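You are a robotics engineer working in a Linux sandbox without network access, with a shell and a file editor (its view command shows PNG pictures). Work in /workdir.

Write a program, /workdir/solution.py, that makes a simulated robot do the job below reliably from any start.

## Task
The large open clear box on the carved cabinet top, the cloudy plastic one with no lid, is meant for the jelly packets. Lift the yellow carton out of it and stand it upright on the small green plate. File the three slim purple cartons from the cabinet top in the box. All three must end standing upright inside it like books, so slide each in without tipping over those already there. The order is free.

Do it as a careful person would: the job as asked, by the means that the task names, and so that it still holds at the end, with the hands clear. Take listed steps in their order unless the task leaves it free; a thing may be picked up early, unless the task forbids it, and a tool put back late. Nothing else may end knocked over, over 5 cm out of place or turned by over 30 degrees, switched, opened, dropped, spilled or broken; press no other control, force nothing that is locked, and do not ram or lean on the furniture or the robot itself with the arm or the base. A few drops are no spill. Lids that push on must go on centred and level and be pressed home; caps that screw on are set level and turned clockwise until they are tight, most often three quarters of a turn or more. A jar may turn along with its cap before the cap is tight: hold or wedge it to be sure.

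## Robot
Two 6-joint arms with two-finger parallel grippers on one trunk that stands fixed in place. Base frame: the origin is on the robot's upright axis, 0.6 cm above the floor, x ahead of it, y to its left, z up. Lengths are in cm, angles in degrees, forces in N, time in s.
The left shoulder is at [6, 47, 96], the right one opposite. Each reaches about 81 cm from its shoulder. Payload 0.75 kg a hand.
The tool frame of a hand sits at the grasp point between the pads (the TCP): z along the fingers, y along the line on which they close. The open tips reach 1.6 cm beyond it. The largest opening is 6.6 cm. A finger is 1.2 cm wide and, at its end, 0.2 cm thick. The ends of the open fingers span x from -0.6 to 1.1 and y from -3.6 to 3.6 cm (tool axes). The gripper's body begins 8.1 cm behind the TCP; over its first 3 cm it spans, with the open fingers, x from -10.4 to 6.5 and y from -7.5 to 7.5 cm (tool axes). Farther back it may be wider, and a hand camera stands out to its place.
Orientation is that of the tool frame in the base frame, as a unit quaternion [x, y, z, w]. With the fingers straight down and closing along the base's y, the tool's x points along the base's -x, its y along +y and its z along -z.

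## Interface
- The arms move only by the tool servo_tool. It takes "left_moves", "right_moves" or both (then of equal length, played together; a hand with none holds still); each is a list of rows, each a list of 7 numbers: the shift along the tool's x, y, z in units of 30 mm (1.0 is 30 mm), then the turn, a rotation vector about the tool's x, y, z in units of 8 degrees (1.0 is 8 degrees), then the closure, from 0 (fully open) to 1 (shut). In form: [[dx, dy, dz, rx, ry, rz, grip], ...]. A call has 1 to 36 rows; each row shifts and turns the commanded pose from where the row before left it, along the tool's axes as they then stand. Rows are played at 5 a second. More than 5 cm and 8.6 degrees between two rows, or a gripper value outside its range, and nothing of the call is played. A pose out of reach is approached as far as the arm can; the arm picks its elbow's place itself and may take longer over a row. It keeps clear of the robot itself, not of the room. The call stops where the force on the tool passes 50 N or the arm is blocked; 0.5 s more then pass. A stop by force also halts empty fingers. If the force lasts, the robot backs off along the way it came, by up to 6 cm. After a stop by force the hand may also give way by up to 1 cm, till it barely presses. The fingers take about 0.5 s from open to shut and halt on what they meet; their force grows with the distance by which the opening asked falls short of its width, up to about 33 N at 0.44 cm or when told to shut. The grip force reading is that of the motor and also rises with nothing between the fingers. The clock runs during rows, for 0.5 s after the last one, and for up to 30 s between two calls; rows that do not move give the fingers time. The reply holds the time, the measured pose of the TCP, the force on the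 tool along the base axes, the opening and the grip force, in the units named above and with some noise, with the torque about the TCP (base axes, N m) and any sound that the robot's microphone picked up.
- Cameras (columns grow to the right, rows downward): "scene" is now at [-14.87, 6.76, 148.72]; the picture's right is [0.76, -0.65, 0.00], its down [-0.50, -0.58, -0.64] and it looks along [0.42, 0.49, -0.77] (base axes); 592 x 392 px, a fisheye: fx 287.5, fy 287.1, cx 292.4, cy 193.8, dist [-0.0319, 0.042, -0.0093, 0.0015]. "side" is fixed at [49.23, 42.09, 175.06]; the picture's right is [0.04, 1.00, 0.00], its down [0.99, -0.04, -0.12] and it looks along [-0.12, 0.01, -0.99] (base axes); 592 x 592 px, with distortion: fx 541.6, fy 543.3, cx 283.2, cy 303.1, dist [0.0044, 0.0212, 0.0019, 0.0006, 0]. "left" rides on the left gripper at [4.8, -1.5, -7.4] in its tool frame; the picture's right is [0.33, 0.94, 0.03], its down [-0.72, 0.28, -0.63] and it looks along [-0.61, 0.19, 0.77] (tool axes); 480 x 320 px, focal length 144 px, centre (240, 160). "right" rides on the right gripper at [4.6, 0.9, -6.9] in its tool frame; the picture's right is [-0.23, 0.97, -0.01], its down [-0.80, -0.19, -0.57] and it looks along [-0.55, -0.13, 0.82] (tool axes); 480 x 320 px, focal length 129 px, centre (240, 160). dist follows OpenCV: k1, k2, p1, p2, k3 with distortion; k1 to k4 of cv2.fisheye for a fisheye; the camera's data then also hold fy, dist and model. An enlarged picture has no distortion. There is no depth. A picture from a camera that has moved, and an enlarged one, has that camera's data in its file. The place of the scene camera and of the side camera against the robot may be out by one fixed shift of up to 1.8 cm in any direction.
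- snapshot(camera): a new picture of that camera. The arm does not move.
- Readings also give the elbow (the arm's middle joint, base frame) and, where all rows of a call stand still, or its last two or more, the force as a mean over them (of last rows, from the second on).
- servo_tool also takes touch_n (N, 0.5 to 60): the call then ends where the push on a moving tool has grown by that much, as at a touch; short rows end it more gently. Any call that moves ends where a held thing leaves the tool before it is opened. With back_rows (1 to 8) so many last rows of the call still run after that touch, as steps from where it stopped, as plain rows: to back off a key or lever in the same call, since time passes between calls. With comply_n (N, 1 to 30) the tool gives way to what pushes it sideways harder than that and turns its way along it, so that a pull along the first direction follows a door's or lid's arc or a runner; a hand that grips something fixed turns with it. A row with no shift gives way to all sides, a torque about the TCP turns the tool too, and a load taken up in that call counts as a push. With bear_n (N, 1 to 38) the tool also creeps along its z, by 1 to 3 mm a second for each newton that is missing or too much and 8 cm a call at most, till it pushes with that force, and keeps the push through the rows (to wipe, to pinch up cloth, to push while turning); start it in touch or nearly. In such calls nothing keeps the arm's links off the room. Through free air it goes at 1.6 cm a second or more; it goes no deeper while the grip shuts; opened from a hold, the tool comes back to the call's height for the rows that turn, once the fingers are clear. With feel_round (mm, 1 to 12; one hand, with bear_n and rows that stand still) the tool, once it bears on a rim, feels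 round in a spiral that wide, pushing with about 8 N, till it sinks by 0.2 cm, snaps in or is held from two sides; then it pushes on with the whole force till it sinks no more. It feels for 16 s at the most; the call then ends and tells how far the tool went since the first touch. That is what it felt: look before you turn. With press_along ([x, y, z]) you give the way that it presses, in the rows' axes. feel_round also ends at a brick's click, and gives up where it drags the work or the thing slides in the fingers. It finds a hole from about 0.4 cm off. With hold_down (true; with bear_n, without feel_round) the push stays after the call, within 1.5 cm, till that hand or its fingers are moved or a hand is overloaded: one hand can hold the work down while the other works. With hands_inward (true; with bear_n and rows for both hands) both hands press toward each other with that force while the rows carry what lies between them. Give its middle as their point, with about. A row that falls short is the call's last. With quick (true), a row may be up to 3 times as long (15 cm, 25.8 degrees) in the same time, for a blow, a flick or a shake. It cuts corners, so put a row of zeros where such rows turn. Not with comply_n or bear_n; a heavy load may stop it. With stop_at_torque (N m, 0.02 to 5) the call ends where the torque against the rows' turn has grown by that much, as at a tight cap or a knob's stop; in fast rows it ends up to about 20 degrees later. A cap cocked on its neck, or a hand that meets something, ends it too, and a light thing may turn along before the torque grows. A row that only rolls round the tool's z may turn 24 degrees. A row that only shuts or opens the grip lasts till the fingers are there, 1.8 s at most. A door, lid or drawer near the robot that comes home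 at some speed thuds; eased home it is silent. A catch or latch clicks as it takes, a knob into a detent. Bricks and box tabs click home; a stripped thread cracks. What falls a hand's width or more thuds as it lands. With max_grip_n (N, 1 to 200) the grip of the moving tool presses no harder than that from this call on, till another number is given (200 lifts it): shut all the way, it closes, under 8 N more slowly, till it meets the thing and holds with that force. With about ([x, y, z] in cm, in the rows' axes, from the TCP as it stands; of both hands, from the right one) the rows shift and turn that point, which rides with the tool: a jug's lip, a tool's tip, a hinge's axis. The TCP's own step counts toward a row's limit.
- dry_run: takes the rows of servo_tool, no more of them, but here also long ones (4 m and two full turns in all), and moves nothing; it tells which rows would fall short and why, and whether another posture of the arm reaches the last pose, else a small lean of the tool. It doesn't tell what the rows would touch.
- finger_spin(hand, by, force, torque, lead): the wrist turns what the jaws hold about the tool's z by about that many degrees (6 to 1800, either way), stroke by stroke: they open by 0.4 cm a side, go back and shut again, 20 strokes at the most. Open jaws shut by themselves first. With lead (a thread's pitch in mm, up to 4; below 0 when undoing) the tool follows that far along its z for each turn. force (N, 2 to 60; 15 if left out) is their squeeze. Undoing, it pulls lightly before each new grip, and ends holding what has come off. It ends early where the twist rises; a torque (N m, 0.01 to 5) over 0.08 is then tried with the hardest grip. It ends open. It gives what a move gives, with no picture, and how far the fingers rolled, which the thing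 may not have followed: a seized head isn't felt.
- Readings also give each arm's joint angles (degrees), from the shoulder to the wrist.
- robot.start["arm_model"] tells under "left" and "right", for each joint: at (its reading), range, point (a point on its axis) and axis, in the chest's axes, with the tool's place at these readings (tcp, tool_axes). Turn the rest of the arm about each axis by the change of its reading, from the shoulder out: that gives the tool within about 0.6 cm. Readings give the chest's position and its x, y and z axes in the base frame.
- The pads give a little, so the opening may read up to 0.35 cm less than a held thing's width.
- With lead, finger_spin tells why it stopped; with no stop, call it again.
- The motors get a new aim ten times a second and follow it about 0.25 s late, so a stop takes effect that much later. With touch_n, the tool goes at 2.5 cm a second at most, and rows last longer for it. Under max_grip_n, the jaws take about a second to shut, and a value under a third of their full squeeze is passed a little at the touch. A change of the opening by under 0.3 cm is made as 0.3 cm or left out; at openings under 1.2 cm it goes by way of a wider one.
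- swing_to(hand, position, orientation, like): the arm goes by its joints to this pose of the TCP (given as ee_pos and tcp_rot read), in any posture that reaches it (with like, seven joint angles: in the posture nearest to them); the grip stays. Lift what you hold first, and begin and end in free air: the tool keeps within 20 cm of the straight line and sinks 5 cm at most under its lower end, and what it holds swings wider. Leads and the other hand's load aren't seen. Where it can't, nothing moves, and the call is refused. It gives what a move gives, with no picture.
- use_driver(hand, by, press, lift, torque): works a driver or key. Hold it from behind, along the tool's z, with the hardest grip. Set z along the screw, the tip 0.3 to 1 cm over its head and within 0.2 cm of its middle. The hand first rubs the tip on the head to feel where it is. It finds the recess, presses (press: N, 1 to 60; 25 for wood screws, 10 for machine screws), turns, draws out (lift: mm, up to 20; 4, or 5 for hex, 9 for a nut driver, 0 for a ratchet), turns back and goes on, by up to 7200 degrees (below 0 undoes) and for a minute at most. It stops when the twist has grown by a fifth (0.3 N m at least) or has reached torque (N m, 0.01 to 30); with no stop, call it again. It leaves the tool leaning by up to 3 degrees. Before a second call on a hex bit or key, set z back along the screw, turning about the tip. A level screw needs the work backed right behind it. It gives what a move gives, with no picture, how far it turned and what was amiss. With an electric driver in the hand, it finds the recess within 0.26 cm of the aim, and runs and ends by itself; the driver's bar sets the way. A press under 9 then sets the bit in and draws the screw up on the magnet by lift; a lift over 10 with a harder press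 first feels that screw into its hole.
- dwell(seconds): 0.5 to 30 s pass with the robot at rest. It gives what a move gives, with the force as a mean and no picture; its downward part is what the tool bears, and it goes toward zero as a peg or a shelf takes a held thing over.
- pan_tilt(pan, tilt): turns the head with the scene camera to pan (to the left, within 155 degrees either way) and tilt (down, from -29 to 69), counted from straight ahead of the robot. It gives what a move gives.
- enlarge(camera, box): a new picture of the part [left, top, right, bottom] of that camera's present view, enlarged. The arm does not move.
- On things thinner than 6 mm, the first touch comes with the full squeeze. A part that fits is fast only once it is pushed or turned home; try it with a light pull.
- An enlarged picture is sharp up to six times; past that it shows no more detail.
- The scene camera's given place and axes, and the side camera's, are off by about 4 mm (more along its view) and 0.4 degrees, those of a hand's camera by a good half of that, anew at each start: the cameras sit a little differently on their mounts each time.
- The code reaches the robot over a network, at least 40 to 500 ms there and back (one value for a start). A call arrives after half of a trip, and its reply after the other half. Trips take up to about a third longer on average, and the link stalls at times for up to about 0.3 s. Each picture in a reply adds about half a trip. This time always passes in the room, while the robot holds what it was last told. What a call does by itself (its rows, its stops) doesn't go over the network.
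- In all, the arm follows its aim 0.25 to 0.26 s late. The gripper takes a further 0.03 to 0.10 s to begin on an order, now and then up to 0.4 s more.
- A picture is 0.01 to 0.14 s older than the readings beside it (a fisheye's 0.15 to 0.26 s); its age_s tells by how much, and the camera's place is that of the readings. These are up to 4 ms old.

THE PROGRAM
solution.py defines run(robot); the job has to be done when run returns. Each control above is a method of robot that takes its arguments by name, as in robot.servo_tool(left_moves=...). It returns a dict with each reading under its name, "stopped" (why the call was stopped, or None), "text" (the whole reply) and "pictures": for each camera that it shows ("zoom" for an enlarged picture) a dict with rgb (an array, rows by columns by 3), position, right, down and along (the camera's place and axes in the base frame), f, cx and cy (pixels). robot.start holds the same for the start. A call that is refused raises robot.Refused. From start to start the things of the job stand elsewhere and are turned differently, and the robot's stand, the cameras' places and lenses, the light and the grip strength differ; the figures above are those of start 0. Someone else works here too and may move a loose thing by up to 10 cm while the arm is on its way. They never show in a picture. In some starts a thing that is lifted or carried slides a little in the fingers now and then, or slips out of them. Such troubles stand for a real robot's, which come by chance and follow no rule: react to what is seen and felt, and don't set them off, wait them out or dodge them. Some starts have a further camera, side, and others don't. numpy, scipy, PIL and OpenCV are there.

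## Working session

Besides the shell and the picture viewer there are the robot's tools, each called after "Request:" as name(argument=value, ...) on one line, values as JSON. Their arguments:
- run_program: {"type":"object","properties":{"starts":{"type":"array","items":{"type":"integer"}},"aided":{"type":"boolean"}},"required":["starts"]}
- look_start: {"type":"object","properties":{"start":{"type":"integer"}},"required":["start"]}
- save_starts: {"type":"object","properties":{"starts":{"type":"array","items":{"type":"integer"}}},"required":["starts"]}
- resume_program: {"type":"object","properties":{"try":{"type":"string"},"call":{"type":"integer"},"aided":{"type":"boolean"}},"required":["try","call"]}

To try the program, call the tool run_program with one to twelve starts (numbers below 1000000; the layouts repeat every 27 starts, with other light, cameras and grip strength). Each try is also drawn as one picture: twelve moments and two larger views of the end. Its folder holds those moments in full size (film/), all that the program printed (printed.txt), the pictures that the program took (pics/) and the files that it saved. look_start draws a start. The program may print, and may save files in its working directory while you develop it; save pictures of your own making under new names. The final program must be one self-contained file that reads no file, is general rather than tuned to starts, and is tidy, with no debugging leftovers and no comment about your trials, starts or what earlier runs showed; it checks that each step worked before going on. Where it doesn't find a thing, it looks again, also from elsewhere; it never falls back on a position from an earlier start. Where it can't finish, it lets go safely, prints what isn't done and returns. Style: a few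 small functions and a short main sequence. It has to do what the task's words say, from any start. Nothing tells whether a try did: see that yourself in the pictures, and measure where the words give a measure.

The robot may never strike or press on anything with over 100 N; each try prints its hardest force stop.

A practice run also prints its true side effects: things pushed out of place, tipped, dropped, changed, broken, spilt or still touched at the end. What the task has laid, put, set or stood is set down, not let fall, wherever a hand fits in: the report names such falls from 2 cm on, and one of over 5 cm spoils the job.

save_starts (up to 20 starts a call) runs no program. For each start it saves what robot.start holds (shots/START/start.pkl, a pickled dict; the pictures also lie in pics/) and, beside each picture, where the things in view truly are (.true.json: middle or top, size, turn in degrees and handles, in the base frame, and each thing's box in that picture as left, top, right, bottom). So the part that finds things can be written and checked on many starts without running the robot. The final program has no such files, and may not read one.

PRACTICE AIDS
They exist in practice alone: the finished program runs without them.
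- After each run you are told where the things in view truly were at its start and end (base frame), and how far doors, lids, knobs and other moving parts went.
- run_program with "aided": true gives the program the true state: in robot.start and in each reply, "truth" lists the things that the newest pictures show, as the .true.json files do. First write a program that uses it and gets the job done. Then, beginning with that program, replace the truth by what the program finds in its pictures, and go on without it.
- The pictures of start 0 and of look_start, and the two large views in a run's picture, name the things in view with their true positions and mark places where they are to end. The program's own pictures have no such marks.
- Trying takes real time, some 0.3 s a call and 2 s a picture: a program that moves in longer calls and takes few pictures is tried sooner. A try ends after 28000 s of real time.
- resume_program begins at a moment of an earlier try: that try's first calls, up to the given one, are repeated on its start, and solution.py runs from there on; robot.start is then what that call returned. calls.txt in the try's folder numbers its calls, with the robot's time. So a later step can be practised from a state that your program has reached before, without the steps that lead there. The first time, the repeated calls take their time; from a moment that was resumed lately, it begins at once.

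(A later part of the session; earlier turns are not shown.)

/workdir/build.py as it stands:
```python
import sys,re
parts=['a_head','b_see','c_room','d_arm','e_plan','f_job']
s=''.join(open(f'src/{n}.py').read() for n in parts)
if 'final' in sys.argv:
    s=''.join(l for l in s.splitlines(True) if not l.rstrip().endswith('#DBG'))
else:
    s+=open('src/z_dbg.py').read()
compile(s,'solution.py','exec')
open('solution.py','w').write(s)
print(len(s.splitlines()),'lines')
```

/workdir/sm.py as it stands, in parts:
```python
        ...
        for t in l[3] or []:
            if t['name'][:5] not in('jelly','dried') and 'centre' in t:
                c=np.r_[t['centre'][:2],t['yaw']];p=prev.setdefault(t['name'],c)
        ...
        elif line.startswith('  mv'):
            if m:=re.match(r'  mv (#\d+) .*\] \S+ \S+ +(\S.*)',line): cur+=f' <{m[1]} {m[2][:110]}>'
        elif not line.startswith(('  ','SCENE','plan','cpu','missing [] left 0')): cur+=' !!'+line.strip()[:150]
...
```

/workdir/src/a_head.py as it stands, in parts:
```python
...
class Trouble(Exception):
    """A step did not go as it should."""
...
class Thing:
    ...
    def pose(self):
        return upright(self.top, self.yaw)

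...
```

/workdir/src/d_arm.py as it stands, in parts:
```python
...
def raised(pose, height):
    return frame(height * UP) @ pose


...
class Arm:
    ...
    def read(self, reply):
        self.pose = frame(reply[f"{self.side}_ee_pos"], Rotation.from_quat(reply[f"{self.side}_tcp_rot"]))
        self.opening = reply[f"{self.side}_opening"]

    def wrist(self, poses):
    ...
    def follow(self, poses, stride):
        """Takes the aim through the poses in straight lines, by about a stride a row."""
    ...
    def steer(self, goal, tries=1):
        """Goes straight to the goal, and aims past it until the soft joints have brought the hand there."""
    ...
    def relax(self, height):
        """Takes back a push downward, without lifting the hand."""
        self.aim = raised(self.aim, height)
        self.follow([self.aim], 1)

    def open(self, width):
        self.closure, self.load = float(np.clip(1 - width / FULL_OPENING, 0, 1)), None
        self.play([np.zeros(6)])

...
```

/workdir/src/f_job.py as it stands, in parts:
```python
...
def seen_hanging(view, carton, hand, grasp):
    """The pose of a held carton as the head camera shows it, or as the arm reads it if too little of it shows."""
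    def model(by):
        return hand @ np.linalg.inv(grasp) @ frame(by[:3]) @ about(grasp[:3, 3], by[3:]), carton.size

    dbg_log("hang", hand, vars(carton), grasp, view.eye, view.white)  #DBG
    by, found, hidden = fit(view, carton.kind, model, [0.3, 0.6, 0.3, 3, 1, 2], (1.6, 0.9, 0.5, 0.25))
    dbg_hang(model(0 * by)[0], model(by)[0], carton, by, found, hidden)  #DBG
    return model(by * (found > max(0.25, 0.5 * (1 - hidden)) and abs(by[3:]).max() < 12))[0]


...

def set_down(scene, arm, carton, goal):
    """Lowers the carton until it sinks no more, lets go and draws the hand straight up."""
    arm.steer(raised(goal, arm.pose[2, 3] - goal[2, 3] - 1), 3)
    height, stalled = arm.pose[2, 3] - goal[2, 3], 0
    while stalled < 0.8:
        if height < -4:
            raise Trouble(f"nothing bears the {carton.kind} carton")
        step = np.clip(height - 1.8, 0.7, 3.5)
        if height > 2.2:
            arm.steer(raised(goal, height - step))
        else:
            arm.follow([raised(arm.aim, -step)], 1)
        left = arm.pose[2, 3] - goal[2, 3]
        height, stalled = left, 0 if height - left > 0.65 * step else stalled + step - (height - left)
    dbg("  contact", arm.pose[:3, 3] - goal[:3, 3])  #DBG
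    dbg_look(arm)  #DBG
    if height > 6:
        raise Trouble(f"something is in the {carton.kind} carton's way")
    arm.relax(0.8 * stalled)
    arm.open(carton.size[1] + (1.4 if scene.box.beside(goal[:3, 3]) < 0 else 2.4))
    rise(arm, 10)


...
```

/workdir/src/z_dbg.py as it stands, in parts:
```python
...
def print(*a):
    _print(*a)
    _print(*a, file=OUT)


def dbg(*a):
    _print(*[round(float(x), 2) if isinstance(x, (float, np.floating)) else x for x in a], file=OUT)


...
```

```bash
cd /workdir && sed -i "s/and 'centre' in t:/and 'centre' in t and 'yaw' in t:/" sm.py && python3 sm.py 009
```

```text
== 009_start1 #35 plate[0.6, 0.0, -1.0]
 <#1 -2.7, -10.0] 6.6 3.5 > <#2 1.9, -1.4] 6.6 7.4 > <#10 15.1, -5.9] 6.6 22.0 > S#11 q1.4 z-2.6 g0.97 2.3 <#12 -5.1, 7.0] 6.6 28.8 > S#13 q1.5 z-0.4 g1.0 2.0 <#14 -2.2, -10.0] 6.6 37.7 >
 yL p30 r-4 c7 <#16 23.9, -1.1] 6.6 45.4 > S#17 q1.7 z0.1 <#18 22.8, 1.4] 6.6 47.5 > S#19 q1.7 z0.1 <#20 23.8, 4.9] 6.6 50.3 > <#22 25.3, 3.9] 3.76 53.3 > H3.1/33 <#24 -29.5, -1.3] 3.76 56.7 > H2.9/35 <#26 1.9, 2.8] 3.76 62.0 > H2.8/36 hang#28 f0.75/0.24 t6/7 <#29 0.9, 0.9] 3.76 64.8 > <#30 1.4, 3.4] 3.76 66.3 > <#31 1.2, 3.7] 3.76 67.5 > <#32 1.1, 3.1] 3.76 68.8 > <#33 2.9, 9.4] 3.76 70.0 > <#34 1.6, 15.3] 3.76 71.3 > con0.4 #35 tilt1 foot66.3 <#36 0.7, 6.1] 3.76 73.0 > <#37 -0.3, -0.8] 6.16 75.1 > <#38 0.0, -10.6] 6.16 77.6 > <#39 -1.5, -10.7] 6.16 81.2 >
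 pL p20 r0 c8 <#41 9.9, 2.8] 5.76 94.0 > S#42 q1.9 z-0.1 <#43 11.5, 2.9] 5.76 96.4 > S#44 q1.9 z0.1 <#45 10.8, 6.1] 5.76 99.0 > <#47 11.1, 5.1] 2.72 102.0 > H2.2/20 <#49 1.6, -10.3] 2.72 105.1 > H2.2/20 <#51 -6.6, 5.4] 2.72 108.7 > H2.1/20 hang#53 f0.63/0.32 t1/1 <#54 26.4, -5.7] 2.72 111.2 > <#55 -6.4, 4.6] 2.72 112.8 > <#56 0.1, 3.3] 2.72 114.5 > <#57 -0.7, 5.0] 2.72 116.2 > <#58 21.6, 6.2] 2.72 117.6 > <#59 22.0, 5.4] 2.72 118.9 > <#60 22.1, 5.8] 2.72 120.1 > <#61 20.3, 10.5] 2.72 121.4 > <#62 13.8, 13.6] 2.72 122.6 > con0.6 #63 tilt1 foot65.6 <#64 14.6, 5.7] 2.72 124.4 > <#65 -9.8, -1.0] 4.12 126.0 > <#66 3.8, -8.5] 4.12 128.5 > <#67 -1.9, -10.8] 4.12 133.4 >
 pR p35 r0 c8 <#69 -3.9, 5.0] 5.7 146.5 > S#70 q1.9 z-0.3 <#71 -5.4, 5.3] 5.7 148.8 > S#72 q1.9 z-0.3 <#73 -3.9, 6.9] 5.7 151.4 > <#75 -2.8, 5.6] 2.72 154.4 > H2.1/34 <#77 0.3, -9.9] 2.72 157.5 > H2.1/34 <#79 -22.7, -1.4] 2.72 161.3 > H1.9/35 hang#81 f0.38/0.61 t2/3 <#82 15.8, 0.3] 2.72 163.8 > <#83 3.2, 4.9] 2.72 165.4 > <#84 -18.5, 4.2] 2.72 167.1 > <#85 2.1, 3.8] 2.72 168.8 > <#86 -18.2, 6.0] 2.72 170.2 > <#87 -12.1, 5.9] 2.72 171.6 > <#88 -15.6, 7.2] 2.72 172.8 > <#89 -10.1, 9.0] 2.72 174.1 > <#90 -16.5, 13.4] 2.72 175.3 > con0.7 #91 tilt0 foot65.6 <#92 20.7, 1.4] 2.72 177.1 > <#93 -1.4, 0.3] 4.12 179.0 > <#94 -0.4, -7.8] 4.12 181.4 > <#95 1.5, -7.5] 4.12 186.5 >
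 pR p15 r-12 c14 <#97 -5.3, 3.7] 6.32 198.2 > S#98 q1.8 z-0.7 <#99 -6.0, 4.1] 6.32 200.5 > <#100 1.5, -0.3] 6.32 201.8 > <#101 -4.6, -4.5] 6.32 203.0 > S#102 q1.8 z-0.5 <#103 -11.0, 6.5] 6.32 205.7 > <#104 -3.0, 3.7] 6.32 206.9 > <#106 -1.9, 3.4] 2.88 210.1 > H3.0/15 <#108 -0.5, -8.8] 2.86 213.5 > H3.0/15 <#110 -1.7, 3.1] 2.84 219.5 > H3.1/14 hang#112 f0.57/0.36 t8/9 <#113 -18.8, -3.1] 2.84 222.4 > <#114 -20.6, -3.5] 2.84 223.6 > <#115 -0.4, 2.2] 2.84 224.9 > <#116 -21.2, -0.2] 2.84 226.5 > <#117 2.9, 3.7] 2.84 228.2 > <#118 -18.6, 3.6] 2.84 229.8 > <#119 12.0, -1.0] 2.84 231.5 > <#120 -20.6, 5.3] 2.84 232.7 > <#121 -20.9, 5.4] 2.84 233.9 > <#122 7.4, 6.7] 2.82 235.2 > con0.8 #123 tilt2 foot65.6 <#124 18.5, -1.3] 2.8 237.0 > <#125 9.7, -2.3] 4.12 238.2 > <#126 -0.3, -8.0] 4.12 240.7 > <#127 2.1, -7.6] 4.12 245.6 >
== 009_start2 #35 plate[0.6, -0.3, 2.0] #79 d box[0.2, -0.9, -1.0] #103 d box[-0.3, 0.7, -1.0]
 <#1 -2.0, -6.8] 6.6 3.2 > <#2 2.1, -6.3] 6.6 7.0 > <#10 16.5, -9.6] 6.6 19.2 > S#11 q1.6 z-0.9 g0.99 1.3 <#12 -1.6, 5.2] 6.6 25.4 > S#13 q1.6 z-0.1 g1.0 0.5 <#14 -2.5, -10.1] 6.6 33.2 >
 yL p20 r0 c6 <#16 14.9, -1.4] 6.6 40.1 > S#17 q1.8 z-0.2 <#18 20.1, -2.0] 6.6 42.1 > S#19 q1.8 z-0.1 <#20 20.9, 3.1] 6.6 44.6 > <#22 -9.8, 4.1] 3.76 47.3 > H3.6/20 <#24 1.6, -10.1] 3.76 50.3 > H-1.1/20 <#26 -0.2, 5.3] 3.76 54.9 > H-1.1/20 hang#28 f0.84/0.16 t1/1 <#29 1.5, 2.2] 3.76 57.0 > <#30 -0.6, 5.1] 3.76 58.4 > <#31 0.4, 4.8] 3.76 59.6 > <#32 0.7, 4.1] 3.76 60.7 > <#33 -0.6, 9.1] 3.76 61.8 > <#34 0.5, 14.1] 3.76 62.9 > con0.5 #35 tilt1 foot68.6 <#36 0.7, 4.5] 3.76 64.4 > <#37 1.2, 2.9] 6.16 65.8 > <#38 0.5, -10.2] 6.16 68.2 > <#39 -0.6, -4.2] 6.16 71.8 >
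 pL p40 r-4 c9 <#41 19.4, 1.5] 6.16 81.0 > S#42 q1.9 z-0.1 <#43 22.6, 2.3] 6.16 83.0 > <#44 4.5, 4.0] 6.16 84.2 > S#45 q1.9 z-0.1 <#46 27.4, 5.5] 6.16 86.5 > <#48 2.5, 3.8] 2.84 89.4 > H1.9/42 <#50 4.4, -9.9] 2.84 92.5 > H1.9/44 <#52 -16.4, -2.1] 2.84 95.7 > H1.7/46 hang#54 f0.22/0.78 t4/6 <#55 -13.3, 0.5] 2.84 97.8 > <#56 -11.8, 0.9] 2.84 99.0 > <#57 -5.2, 5.0] 2.84 100.5 > <#58 -4.8, 4.3] 2.84 102.0 > <#59 14.9, 5.4] 2.84 103.6 > <#60 15.6, 4.9] 2.84 104.9 > <#61 14.0, 4.8] 2.84 106.0 > <#62 14.9, 5.7] 2.84 107.1 > <#63 15.3, 8.0] 2.84 108.2 > <#64 14.6, 9.6] 2.84 109.4 > <#65 12.7, 13.6] 2.84 110.5 > con0.0 #66 tilt4 foot68.0 <#67 4.0, 4.3] 2.8 112.0 > <#68 10.6, 1.3] 4.24 113.5 > <#69 3.3, -8.0] 4.24 115.9 > <#70 -1.9, -10.0] 4.24 120.5 >
 pL p25 r0 c9 <#72 16.1, 1.2] 5.84 129.8 > S#73 q1.7 z-0.2 <#74 -17.0, -4.9] 5.84 131.7 > <#75 1.0, 3.3] 5.84 132.9 > <#76 12.8, 2.3] 5.84 134.0 > S#77 q1.6 z-0.2 <#78 16.0, 4.4] 5.8 136.3 > <#80 6.5, 3.8] 2.8 139.0 > H2.1/25(q0.49) <#82 -9.4, -3.8] 2.8 142.1 > H2.1/26 <#84 -15.1, 0.0] 2.8 145.5 > H2.0/26 hang#86 f0.48/0.52 t2/3 CH22 <#87 -14.1, 0.9] 2.8 147.5 > <#88 -3.8, 5.9] 2.8 149.1 > <#89 -3.6, 4.5] 2.8 150.6 > <#90 -3.8, 4.4] 2.8 152.2 > <#91 -4.1, 4.2] 2.8 153.6 > <#92 -4.5, 4.4] 2.8 154.7 > <#93 -3.3, 4.9] 2.8 155.9 > <#94 2.6, 7.6] 2.8 157.0 > <#95 11.1, 13.4] 2.8 158.1 > con-0.1 #96 tilt1 foot68.0 <#97 6.3, 5.9] 2.8 159.5 > <#98 0.9, -1.4] 4.28 161.1 > <#99 2.7, -9.7] 4.28 163.4 > <#100 -2.1, -9.6] 4.28 167.8 >
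 pR p50 r4 c15 <#102 -12.8, 4.0] 6.0 175.8 > S#103 q1.8 z0.2 <#104 -11.1, 5.2] 6.0 178.0 > S#105 q1.6 z0.2 <#106 -9.8, 7.7] 6.0 180.4 > <#108 -8.7, 5.2] 2.84 183.1 > H2.2/53 <#110 0.9, -9.3] 2.84 185.9 > H2.1/55 <#112 -0.2, 4.6] 2.8 191.1 > H2.1/53 hang#114 f0.12/0.87 t2/5 <#115 -23.2, 0.4] 2.8 193.2 > <#116 4.7, 5.0] 2.8 194.7 > <#117 -3.9, 4.6] 2.8 196.2 > <#118 -20.6, 5.3] 2.8 197.8 > <#119 -17.5, 9.7] 2.8 199.1 > <#120 -15.3, 9.7] 2.8 200.3 > <#121 -18.8, 10.0] 2.8 201.5 > <#122 -17.9, 12.6] 2.8 202.7 > con1.1 #123 tilt3 foot68.5 <#124 7.5, 2.9] 2.8 204.2 > <#125 -3.6, 1.8] 4.28 205.5 > <#126 5.8, -8.1] 4.28 207.8 > <#127 1.1, -9.8] 4.28 212.8 >
== 009_start3
 <#1 1.0, -5.5] 6.6 2.6 > <#2 1.8, -10.9] 6.6 7.2 > <#10 1.4, 7.4] 6.6 19.0 > S#11 q1.7 z-1.0 g1.01 2.5 <#12 -2.2, 7.4] 6.6 25.3 > S#13 q1.7 z-0.6 g1.0 0.9 <#14 -3.0, -13.9] 6.6 32.4 >
 yL p15 r0 c6 <#16 1.0, 2.4] 6.6 38.4 > S#17 q1.9 z-0.5 <#18 1.1, 2.5] 6.6 40.4 > S#19 q2.0 z-0.4 <#20 -1.2, 5.7] 6.6 43.0 > <#22 0.4, 4.5] 4.03 45.9 > H3.3/15 <#24 -1.3, -11.5] 4.03 48.9 > H3.3/15 <#26 -0.5, 4.4] 4.03 53.2 > H3.2/15 hang#28 f0.36/0.55 t0/0 <#29 -9.9, 3.1] 4.03 55.4 > <#30 1.9, 6.3] 4.03 56.8 > <#31 1.6, 6.3] 4.03 57.9 > <#32 -0.6, 15.9] 4.04 59.1 > <#33 -0.3, 19.3] 4.04 60.2 > <#34 -2.4, 19.1] 4.04 61.4 > <#35 1.8, 19.0] 4.04 62.5 > <#36 -1.2, 19.7] 4.06 63.7 > <#37 -1.4, 18.2] 4.06 65.4 > <#38 stopped in row 2 (left hand): the force on the tool passed its limit at 50 N (the readings are from after the > !!TROUBLE the left arm stopped: stopped in row 2 (left hand): the force on the tool passed its limit at 50 N (the readings are from after the stop); the
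== 009_start5 #33 plate[0.7, 0.0, 2.0] #87 d box[0.5, 0.3, 0.0] #94 d box[-0.2, -0.8, 1.0] #114 d box[-1.1, 0.4, 4.0]
 <#1 -1.9, -1.5] 6.61 3.3 > <#2 1.6, 11.6] 6.61 6.7 > <#10 19.6, -19.8] 6.61 16.7 > S#11 q1.4 z1.8 g1.14 1.8 <#12 17.4, -7.1] 6.61 22.6 > S#13 q1.8 z-2.0 g0.99 0.2 <#14 -2.5, -9.6] 6.61 30.0 >
 yL p25 r0 c6 <#16 22.4, -5.9] 6.61 36.2 > S#17 q1.8 z-0.8 <#18 20.3, -4.4] 6.61 37.6 > S#19 q2.0 z-0.7 <#20 15.5, 0.7] 6.61 39.9 > <#22 -5.8, 5.3] 4.2 42.1 > H4.2/25 <#24 -6.5, -4.7] 4.2 44.8 > H4.3/25 <#26 -0.8, 5.3] 4.2 49.0 > H4.2/25 hang#28 f0.61/0.37 t0/0 <#29 1.0, -1.6] 4.2 50.5 > <#30 1.4, 3.7] 4.2 51.5 > <#31 0.9, 6.7] 4.2 52.4 > <#32 1.2, 11.1] 4.2 53.4 > con1.2 #33 tilt1 foot76.2 <#34 0.2, 4.3] 4.2 54.4 > <#35 2.1, 1.2] 6.61 56.2 > <#36 -0.5, -10.4] 6.61 58.4 > <#37 -2.7, -9.5] 6.61 61.6 >
 pL p10 r0 c6 <#39 4.9, -0.3] 6.09 71.9 > S#40 q1.7 z-0.8 <#41 1.2, 4.1] 6.09 73.7 > S#42 q1.9 z-1.0 <#43 1.7, 4.3] 6.09 75.6 > <#45 4.1, 1.8] 3.15 78.2 > H3.8/12 <#47 -0.3, -9.1] 3.15 80.7 > H3.8/12 <#49 18.2, -8.4] 3.15 85.3 > H3.8/13 hang#51 f0.65/0.28 t2/3 <#52 21.9, -10.3] 3.15 86.7 > <#53 -22.3, 3.5] 3.15 88.1 > <#54 -7.7, 4.9] 3.15 89.4 > <#55 -2.1, 4.8] 3.15 90.8 > <#56 -3.6, 4.6] 3.15 92.1 > <#57 -2.8, 5.3] 3.15 93.1 > <#58 -0.3, 7.7] 3.15 94.0 > <#59 -3.0, 12.3] 3.15 95.0 > con0.9 #60 tilt0 foot75.5 <#61 3.8, 6.2] 3.15 96.0 > <#62 12.7, -2.2] 4.55 97.4 > <#63 2.4, -9.0] 4.55 99.6 > <#64 1.6, -9.9] 4.55 103.6 >
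 pR p25 r0 c9 <#66 -9.5, 0.1] 6.09 116.2 > S#67 q1.8 z-0.2 <#68 -7.5, 0.4] 6.09 117.6 > S#69 q1.9 z-0.2 <#70 -9.0, 2.3] 6.09 119.7 > <#72 -10.2, 0.4] 3.11 122.3 > H2.9/25 <#74 -8.7, -10.3] 3.11 125.0 > H2.9/25 <#76 7.9, 4.9] 3.11 127.5 > H2.9/24 hang#78 f0.49/0.51 t7/6 <#79 6.0, 3.7] 3.11 128.9 > <#80 -22.0, -5.0] 3.11 130.2 > <#81 -24.1, -4.5] 3.11 131.6 > <#82 -3.1, 3.1] 3.11 132.9 > <#83 1.0, 4.3] 3.11 134.4 > <#84 0.1, 8.2] 3.11 135.3 > <#85 9.8, 13.9] 3.11 136.3 > <#86 5.8, 16.9] 3.11 137.3 > con1.4 #87 tilt0 foot75.5 <#88 -19.7, 4.7] 3.11 138.3 > <#89 4.0, 5.8] 4.51 139.3 > <#90 7.5, -5.9] 4.51 141.4 > <#91 2.8, -7.8] 4.51 146.0 >
 pR p50 r0 c12 <#93 -11.9, 1.3] 6.12 156.5 > S#94 q1.8 z-0.9 <#95 -9.0, 3.6] 6.12 158.0 > S#96 q1.8 z-0.8 <#97 -1.1, 4.4] 6.12 160.1 > <#99 -7.2, 3.8] 3.11 162.9 > H3.1/50 <#101 -0.5, -9.2] 3.11 165.3 > H3.1/50 <#103 0.4, 3.1] 3.11 168.7 > H3.0/50 hang#105 f0.2/0.8 t3/6 <#106 -26.9, -3.3] 3.11 170.3 > <#107 3.2, 2.4] 3.11 171.2 > <#108 -5.7, 2.6] 3.11 172.6 > <#109 -25.7, 0.8] 3.11 173.9 > <#110 -28.0, 1.4] 3.11 175.3 > <#111 15.2, 7.6] 3.11 176.7 > <#112 24.9, 7.7] 3.11 177.6 > <#113 18.9, 10.0] 3.11 178.6 > con1.6 #114 tilt2 foot75.5 <#115 -5.4, 5.3] 3.11 179.6 > <#116 7.4, 4.7] 4.51 180.6 > <#117 15.0, -4.0] 4.51 182.7 > <#118 2.2, -8.7] 4.51 187.5 >
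== 009_start10
 <#1 -1.4, -6.4] 6.6 3.2 > <#2 1.7, 11.7] 6.6 6.4 > <#10 -20.2, -13.4] 6.6 17.4 > S#11 q1.6 z-0.7 g1.03 2.1 <#12 1.1, 5.0] 6.6 22.9 > S#13 q1.7 z-0.7 g1.0 1.1 <#14 0.9, -9.9] 6.6 30.4 >
 yL p45 r-8 c10 <#16 23.6, -0.2] 6.6 37.1 > S#17 q1.5 z0.2 <#18 21.1, 1.9] 6.6 38.8 > S#19 q1.7 z0.2 <#20 27.7, 3.7] 6.6 41.1 > <#22 18.4, 4.9] 4.28 43.0 > H3.7/45 <#24 0.4, -11.8] 4.26 45.9 > H3.4/49 <#26 -2.5, 2.6] 4.26 50.7 > H3.3/51 hang#28 f0.76/0.24 t6/7 <#29 0.5, 4.4] 4.26 52.5 > <#30 -1.5, 3.3] 4.26 53.5 > <#31 -1.2, 2.7] 4.26 54.5 > <#32 -1.9, 2.4] 4.26 55.5 > <#33 0.7, 8.3] 4.23 56.5 > <#34 1.3, 11.0] 4.23 57.5 > con0.1 #35 tilt1 foot70.4 <#36 1.1, 3.6] 4.21 58.6 > <#37 -1.2, 0.9] 6.42 60.0 > <#38 -1.5, -9.4] 6.42 62.2 > <#39 -0.4, -7.7] 6.42 65.8 >
 pR p25 r0 c6 <#41 -8.5, 3.3] 6.0 72.9 > S#42 q1.5 z0.2 <#43 -7.7, 3.1] 6.0 74.5 > S#44 q1.6 z-0.1 <#45 -7.5, 6.1] 6.0 76.7 > <#47 -1.5, 4.4] 3.01 79.1 > H1.8/26 <#49 -1.3, -10.2] 3.01 81.5 > H1.8/26 <#51 -21.3, -5.5] 3.01 84.4 > H1.8/26 hang#53 f0.53/0.47 t4/5 <#54 -21.6, -5.3] 3.01 85.9 > <#55 1.1, 4.3] 3.01 87.3 > <#56 3.3, 5.9] 3.01 88.7 > <#57 5.8, 5.8] 3.01 90.1 > <#58 -1.2, 3.2] 3.01 91.3 > <#59 4.9, 4.9] 3.01 92.3 > <#60 1.2, 4.3] 3.01 93.3 > <#61 -7.9, 7.0] 3.01 94.3 > <#62 -15.1, 11.4] 3.01 95.3 > con-0.1 #63 tilt0 foot69.8 <#64 -11.4, 5.2] 3.01 96.4 > <#65 -4.8, 3.4] 4.42 97.4 > <#66 -2.6, -9.7] 4.42 99.6 > <#67 1.9, -9.4] 4.42 104.0 >
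 pR p15 r4 c7 <#69 -0.4, 5.1] 6.21 112.0 > S#70 q1.9 z-0.5 <#71 -14.3, 1.1] 6.21 113.6 > S#72 q1.9 z-0.5 <#73 -15.2, 3.4] 6.21 115.6 > <#75 -0.4, 4.0] 3.08 118.0 > H2.3/16 <#77 19.8, 3.1] 3.08 120.7 > H2.2/16 <#79 24.0, 4.1] 3.08 124.1 > H1.8/18 hang#81 f0.62/0.34 t5/6 <#82 21.9, 1.7] 3.06 125.7 > <#83 4.4, 5.8] 3.06 127.1 > <#84 4.0, 5.1] 3.06 128.5 > <#85 3.0, 5.0] 3.06 129.9 > <#86 3.8, 4.9] 3.06 131.1 > <#87 4.0, 4.9] 3.06 132.1 > <#88 3.5, 5.4] 3.06 133.1 > <#89 -1.7, 5.4] 3.06 134.1 > <#90 0.0, 9.6] 3.06 135.0 > <#91 -1.2, 14.7] 3.06 136.0 > con-0.3 #92 tilt0 foot69.8 <#93 -2.1, 6.2] 3.06 137.2 > <#94 -0.3, 3.8] 4.37 138.2 > <#95 -1.3, -9.1] 4.37 140.4 > <#96 0.9, -9.4] 4.37 144.6 >
 pL p30 r0 c9 <#98 10.8, 2.6] 6.03 151.7 > S#99 q1.8 z-0.1 <#100 9.5, 4.2] 6.03 153.5 > S#101 q2.0 z-0.1 <#102 10.1, 6.0] 6.03 155.4 > <#104 9.5, 4.4] 3.01 157.6 > H2.1/30 <#106 -0.9, -10.0] 3.01 160.1 > H2.1/30 <#108 13.1, -0.5] 3.01 162.7 > H2.1/30 hang#110 f0.5/0.48 t6/6 <#111 -2.3, 5.7] 3.01 164.2 > <#112 14.1, 0.6] 3.01 165.6 > <#113 26.1, -0.1] 3.01 167.0 > <#114 12.8, 1.5] 3.01 168.4 > <#115 25.3, 2.0] 3.01 169.6 > <#116 3.4, 4.5] 3.01 170.6 > <#117 -6.9, 3.8] 3.01 171.6 > <#118 0.1, 6.7] 3.01 172.6 > <#119 12.9, 9.6] 3.01 173.6 > <#120 21.1, 13.6] 3.01 174.6 > con-0.1 #121 tilt0 foot69.8 <#122 -7.6, 4.2] 3.01 175.7 > <#123 6.4, -0.3] 4.42 177.5 > <#124 3.3, -8.2] 4.42 179.9 > <#125 -2.2, -8.4] 4.42 184.6 >
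== 009_start21 #34 plate[0.7, 0.0, 1.0] #69 d box[0.4, 1.0, 2.0] #123 d box[0.0, -1.2, 1.0]
 <#1 -1.7, 12.5] 6.6 2.6 > <#2 1.2, -1.1] 6.6 6.4 > <#10 8.8, -9.0] 6.6 17.2 > S#11 q1.6 z0.2 g1.08 2.3 <#12 0.7, 5.6] 6.6 23.4 > S#13 q1.8 z-1.2 g0.99 0.8 <#14 -0.4, -2.0] 6.6 30.6 >
 yL p10 r0 c6 <#16 13.2, -4.4] 6.6 36.8 > S#17 q1.9 z-0.7 <#18 8.3, 0.9] 6.6 38.4 > S#19 q1.9 z-0.6 <#20 -1.9, 4.2] 6.6 40.6 > <#22 8.9, 0.3] 4.05 43.2 > H4.0/11 <#24 16.1, -12.8] 4.05 46.0 > H4.0/11 <#26 1.3, 5.1] 4.05 50.1 > H3.9/11 hang#28 f0.69/0.3 t4/3 <#29 -0.4, -0.6] 4.05 51.9 > <#30 0.8, 4.3] 4.05 53.1 > <#31 1.6, 6.0] 4.05 54.2 > <#32 1.0, 14.5] 4.05 55.2 > <#33 1.0, 19.9] 4.05 56.2 > con1.0 #34 tilt1 foot71.9 <#35 1.2, 6.6] 4.05 57.4 > <#36 1.1, 4.0] 6.6 58.5 > <#37 -0.8, -7.4] 6.6 60.7 > <#38 1.4, -9.4] 6.6 63.9 >
 pL p-5 r-4 c7 <#40 2.6, 1.8] 6.29 72.1 > S#41 q1.9 z-0.8 <#42 0.2, 6.5] 6.29 73.7 > S#43 q1.6 z-0.3 <#44 3.3, 4.1] 6.29 75.7 > <#46 2.0, 4.1] 3.15 78.7 > H2.1/-6 <#48 -0.5, -10.2] 3.12 81.2 > H2.1/-6 <#50 10.5, -9.7] 3.12 83.8 > H2.1/-6 hang#52 f0.64/0.22 t3/3 <#53 -2.7, 5.9] 3.12 85.4 > <#54 -6.7, 5.0] 3.12 86.8 > <#55 -2.2, 5.1] 3.12 88.2 > <#56 -1.7, 6.1] 3.12 89.6 > <#57 -0.8, 5.2] 3.12 91.1 > <#58 -1.5, 4.8] 3.12 92.1 > <#59 -2.4, 5.4] 3.12 93.1 > <#60 -6.5, 15.5] 3.1 94.1 > <#61 -4.6, 17.2] 3.1 95.2 > con0.4 #62 tilt0 foot71.1 <#63 -4.7, 7.2] 3.1 96.4 > <#64 -3.6, 4.1] 4.51 97.4 > <#65 0.2, -9.2] 4.51 99.6 > <#66 -1.8, -9.4] 4.51 103.5 >
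 pR p30 r0 c14 <#68 -15.4, -0.9] 6.09 112.6 > S#69 q1.9 z-0.4 <#70 -16.6, 0.1] 6.09 114.2 > S#71 q1.9 z-0.3 <#72 -18.8, 2.6] 6.09 116.2 > <#74 -13.5, 4.0] 3.01 119.2 > H2.5/30 <#76 -1.3, -10.4] 3.01 122.0 > H2.5/30 <#78 -21.0, 0.0] 3.01 125.8 > H2.5/30 hang#80 f0.6/0.34 t1/2 <#81 -22.1, -0.3] 3.01 127.5 > <#82 1.7, 4.2] 3.01 128.7 > <#83 0.4, 4.9] 3.01 129.7 > <#84 -8.4, 9.4] 3.01 130.7 > <#85 -3.2, 12.7] 3.01 131.8 > con0.9 #86 tilt1 foot70.7 <#87 -15.5, 5.4] 3.01 133.0 > <#88 -1.5, 0.7] 5.5 134.8 > <#89 -2.0, -8.7] 5.5 137.0 > <#90 1.7, -9.5] 5.5 141.7 >
 pL p20 r4 c8 <#92 11.9, 1.7] 6.31 150.5 > S#93 q1.8 z-1.0 <#94 20.3, -0.3] 6.31 152.1 > <#95 -0.2, 3.7] 6.31 153.2 > S#96 q1.9 z-0.8 <#97 8.9, 3.7] 6.31 155.2 > <#99 3.8, 3.8] 3.06 158.2 > H2.8/20 <#101 -17.2, -0.5] 3.06 161.0 > H2.6/21 <#103 -4.7, 6.2] 3.06 165.7 > H2.6/21 hang#105 f0.59/0.33 t7/7 <#106 20.1, -7.3] 3.04 167.6 > <#107 -8.4, 5.3] 3.04 169.1 > <#108 -4.5, 5.7] 3.04 170.5 > <#109 -2.2, 4.2] 3.04 171.9 > <#110 -3.9, 4.4] 3.04 173.3 > <#111 -3.8, 5.6] 3.04 174.3 > <#112 3.4, 7.9] 3.04 175.4 > <#113 9.2, 13.3] 3.04 176.4 > con0.9 #114 tilt0 foot71.1 <#115 13.9, 5.2] 3.04 177.6 > <#116 -5.3, 4.8] 4.53 178.4 > <#117 -1.5, -7.8] 4.53 180.7 > <#118 -3.1, -8.5] 4.53 184.9 >
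 pR p25 r0 c14 <#120 -6.8, 2.8] 6.12 192.8 > S#121 q1.8 z-0.3 <#122 -8.3, 2.9] 6.12 194.4 > S#123 q2.0 z-0.3 <#124 -8.0, 4.0] 6.12 196.4 > <#126 -6.9, 3.7] 2.99 199.2 > H2.4/26 <#128 -1.1, -10.2] 2.99 201.8 > H2.0/26 <#130 -20.0, -1.2] 2.99 206.2 > H2.0/26 hang#132 f0.71/0.25 t2/2 <#133 -21.2, -0.5] 2.99 207.8 > <#134 -8.2, 3.8] 2.99 209.0 > <#135 1.1, 4.2] 2.99 210.0 > <#136 0.2, 9.7] 2.99 211.0 > <#137 3.2, 11.7] 2.99 212.1 > con0.8 #138 tilt1 foot70.7 <#139 20.6, 4.0] 2.99 213.3 > <#140 -4.0, -1.0] 5.5 215.1 > <#141 24.1, 1.7] 5.5 217.3 > <#142 1.8, -9.6] 5.5 222.0 >
 pL p30 r0 c7 <#144 15.2, -0.4] 6.14 229.1 > S#145 q1.9 z-0.8 <#146 19.2, 1.1] 6.14 230.9 > S#147 q1.9 z-0.7 <#148 20.6, 4.1] 6.14 232.9 > <#150 22.9, 3.6] 2.99 235.8 > H2.5/30 <#152 1.3, -9.4] 2.99 238.5 > H1.5/32 <#154 -11.8, 0.9] 2.99 242.7 > H1.4/32 hang#156 f0.39/0.47 t4/4 <#157 13.3, -4.9] 2.99 244.3 > <#158 -2.3, 5.0] 2.99 245.7 > <#159 -1.4, 4.5] 2.99 247.2 > <#160 -3.3, 5.8] 2.99 248.6 > <#161 -2.1, 5.3] 2.99 250.0 > <#162 0.6, 5.0] 2.99 251.0 > <#163 5.0, 8.3] 2.99 252.1 > <#164 4.6, 14.5] 2.99 253.1 > con0.9 #165 tilt0 foot71.1 <#166 3.1, 4.8] 2.99 254.3 > <#167 -0.7, 3.1] 4.51 255.3 > <#168 2.0, -10.2] 4.51 257.5 > <#169 -1.9, -9.5] 4.51 261.6 >
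```

```bash
cd /workdir && python3 - <<'E'
s=open('sm.py').read()
s=s.replace(r"r'  mv (#\d+) .*\] \S+ \S+ +(\S.*)'",r"r'  mv (#\d+) .*F \[.*?\] [\d.]+ [\d.]+ +([a-zA-Z].*)'")
open('sm.py','w').write(s)
s=open('src/f_job.py').read()
a=s.index('def set_down');b=s.index('    dbg("  contact"')
s=s[:a]+'''def set_down(scene, arm, carton, goal):
    """Lowers the carton until something bears it, lets go and draws the hand straight up."""
    arm.steer(raised(goal, arm.pose[2, 3] - goal[2, 3] - 1), 3)
    height, free = arm.pose[2, 3] - goal[2, 3], arm.held_up()
    while arm.held_up() < free + 1:
        if height < -3:
            raise Trouble(f"nothing bears the {carton.kind} carton")
        step = np.clip(height - 2, 0.7, 3.5)
        if height > 2.4:
            arm.steer(raised(goal, height - step))
        else:
            arm.follow([raised(arm.aim, -step)], 1)
        height, free = arm.pose[2, 3] - goal[2, 3], min(free + 0.15 * step, arm.held_up())
        dbg("  push", height, arm.held_up() - free)  #DBG
'''+s[b:]
s=s.replace("arm.relax(0.8 * stalled)","arm.relax(0.4 * (arm.held_up() - free))")
s=s.replace("found > max(0.25, 0.5 * (1 - hidden))","found > max(0.1, 0.6 * (1 - hidden))")
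open('src/f_job.py','w').write(s)
s=open('src/d_arm.py').read()
s=s.replace('''        self.opening = reply[f"{self.side}_opening"]
''','''        self.opening, self.lift = reply[f"{self.side}_opening"], reply[f"{self.side}_wrist_force"][2]

    def held_up(self):
        """Grows as something keeps the hand from sinking: its lag and the force together, as friction blurs each."""
        return self.pose[2, 3] - self.aim[2, 3] + max(self.lift, 4) / 8
''')
open('src/d_arm.py','w').write(s)
E
python3 build.py; python3 - <<'E'
import re,glob,numpy as np
for f in sorted(glob.glob('/workdir/runs/009*/dbg.txt')):
    on=0
    for l in open(f):
        if l.startswith('changed'): on=1;seq=[]
        elif l.startswith('  contact') or l.startswith('TROUBLE'):
            on=0;free=seq[0][1];o=[]
            for (z0,_),(z,p) in zip(seq,seq[1:]):
                free=min(free+.15*max(z0-z,.7),p);o.append('%.1f:%.1f'%(z-seq[-1][0],p-free))
            print(f[15:26],' '.join(x for x in o if not x.endswith('0.0')))
        elif on and l.startswith('  mv'):
            a=[[float(x) for x in g.replace(',',' ').split()] for g in re.findall(r'\[(.*?)\]',l)]
            seq.append((a[0][2],a[1][2]+max(a[2][2],4)/8))
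E
```

```text
1171 lines
09_start1/d -0.0:1.3 0.0:2.6
09_start1/d 0.5:0.1 0.0:0.2 0.0:1.4 0.0:2.4
09_start1/d 10.5:0.5 7.2:0.1 1.4:0.2 0.8:0.2 0.0:0.1 0.0:0.9 0.0:2.1
09_start1/d 15.4:0.4 15.1:0.5 11.9:0.3 0.5:0.5 0.1:0.7 0.0:1.4
09_start10/ 0.0:0.9 0.0:1.8
09_start10/ 0.0:0.6 0.0:1.7
09_start10/ 12.5:0.6 0.0:1.1 0.0:2.3
09_start10/ 2.2:0.1 1.5:0.1 0.0:0.4 0.0:1.3 0.0:2.4
09_start2/d 1.5:0.1 0.0:1.1 0.0:2.3
09_start2/d 0.2:0.4 0.1:1.1 0.0:2.1
09_start2/d 0.0:0.5 0.0:1.8
09_start2/d 1.1:0.5 0.7:0.7 0.3:1.0 0.0:1.6
09_start21/ 0.1:0.2 0.0:1.7 0.0:3.0
09_start21/ 0.1:0.1 0.0:1.8 0.0:2.6
09_start21/ 0.0:1.1 0.0:2.1
09_start21/ 0.3:0.1 0.0:0.7 0.0:2.0
09_start21/ 0.3:0.2 -0.0:1.2 0.0:2.1
09_start21/ 0.0:0.8 0.0:2.2
09_start3/d 3.1:1.4 2.6:2.0 2.0:1.9 1.5:2.0 0.8:1.9 -0.1:1.5 0.0:1.2
09_start5/d 0.0:0.5 0.0:1.6
09_start5/d 8.6:0.2 0.3:0.1 0.0:0.7 0.0:1.8
09_start5/d 10.6:0.7 7.1:0.1 0.1:0.5 0.0:1.8 0.0:2.7
09_start5/d 0.1:0.5 0.0:1.3
```

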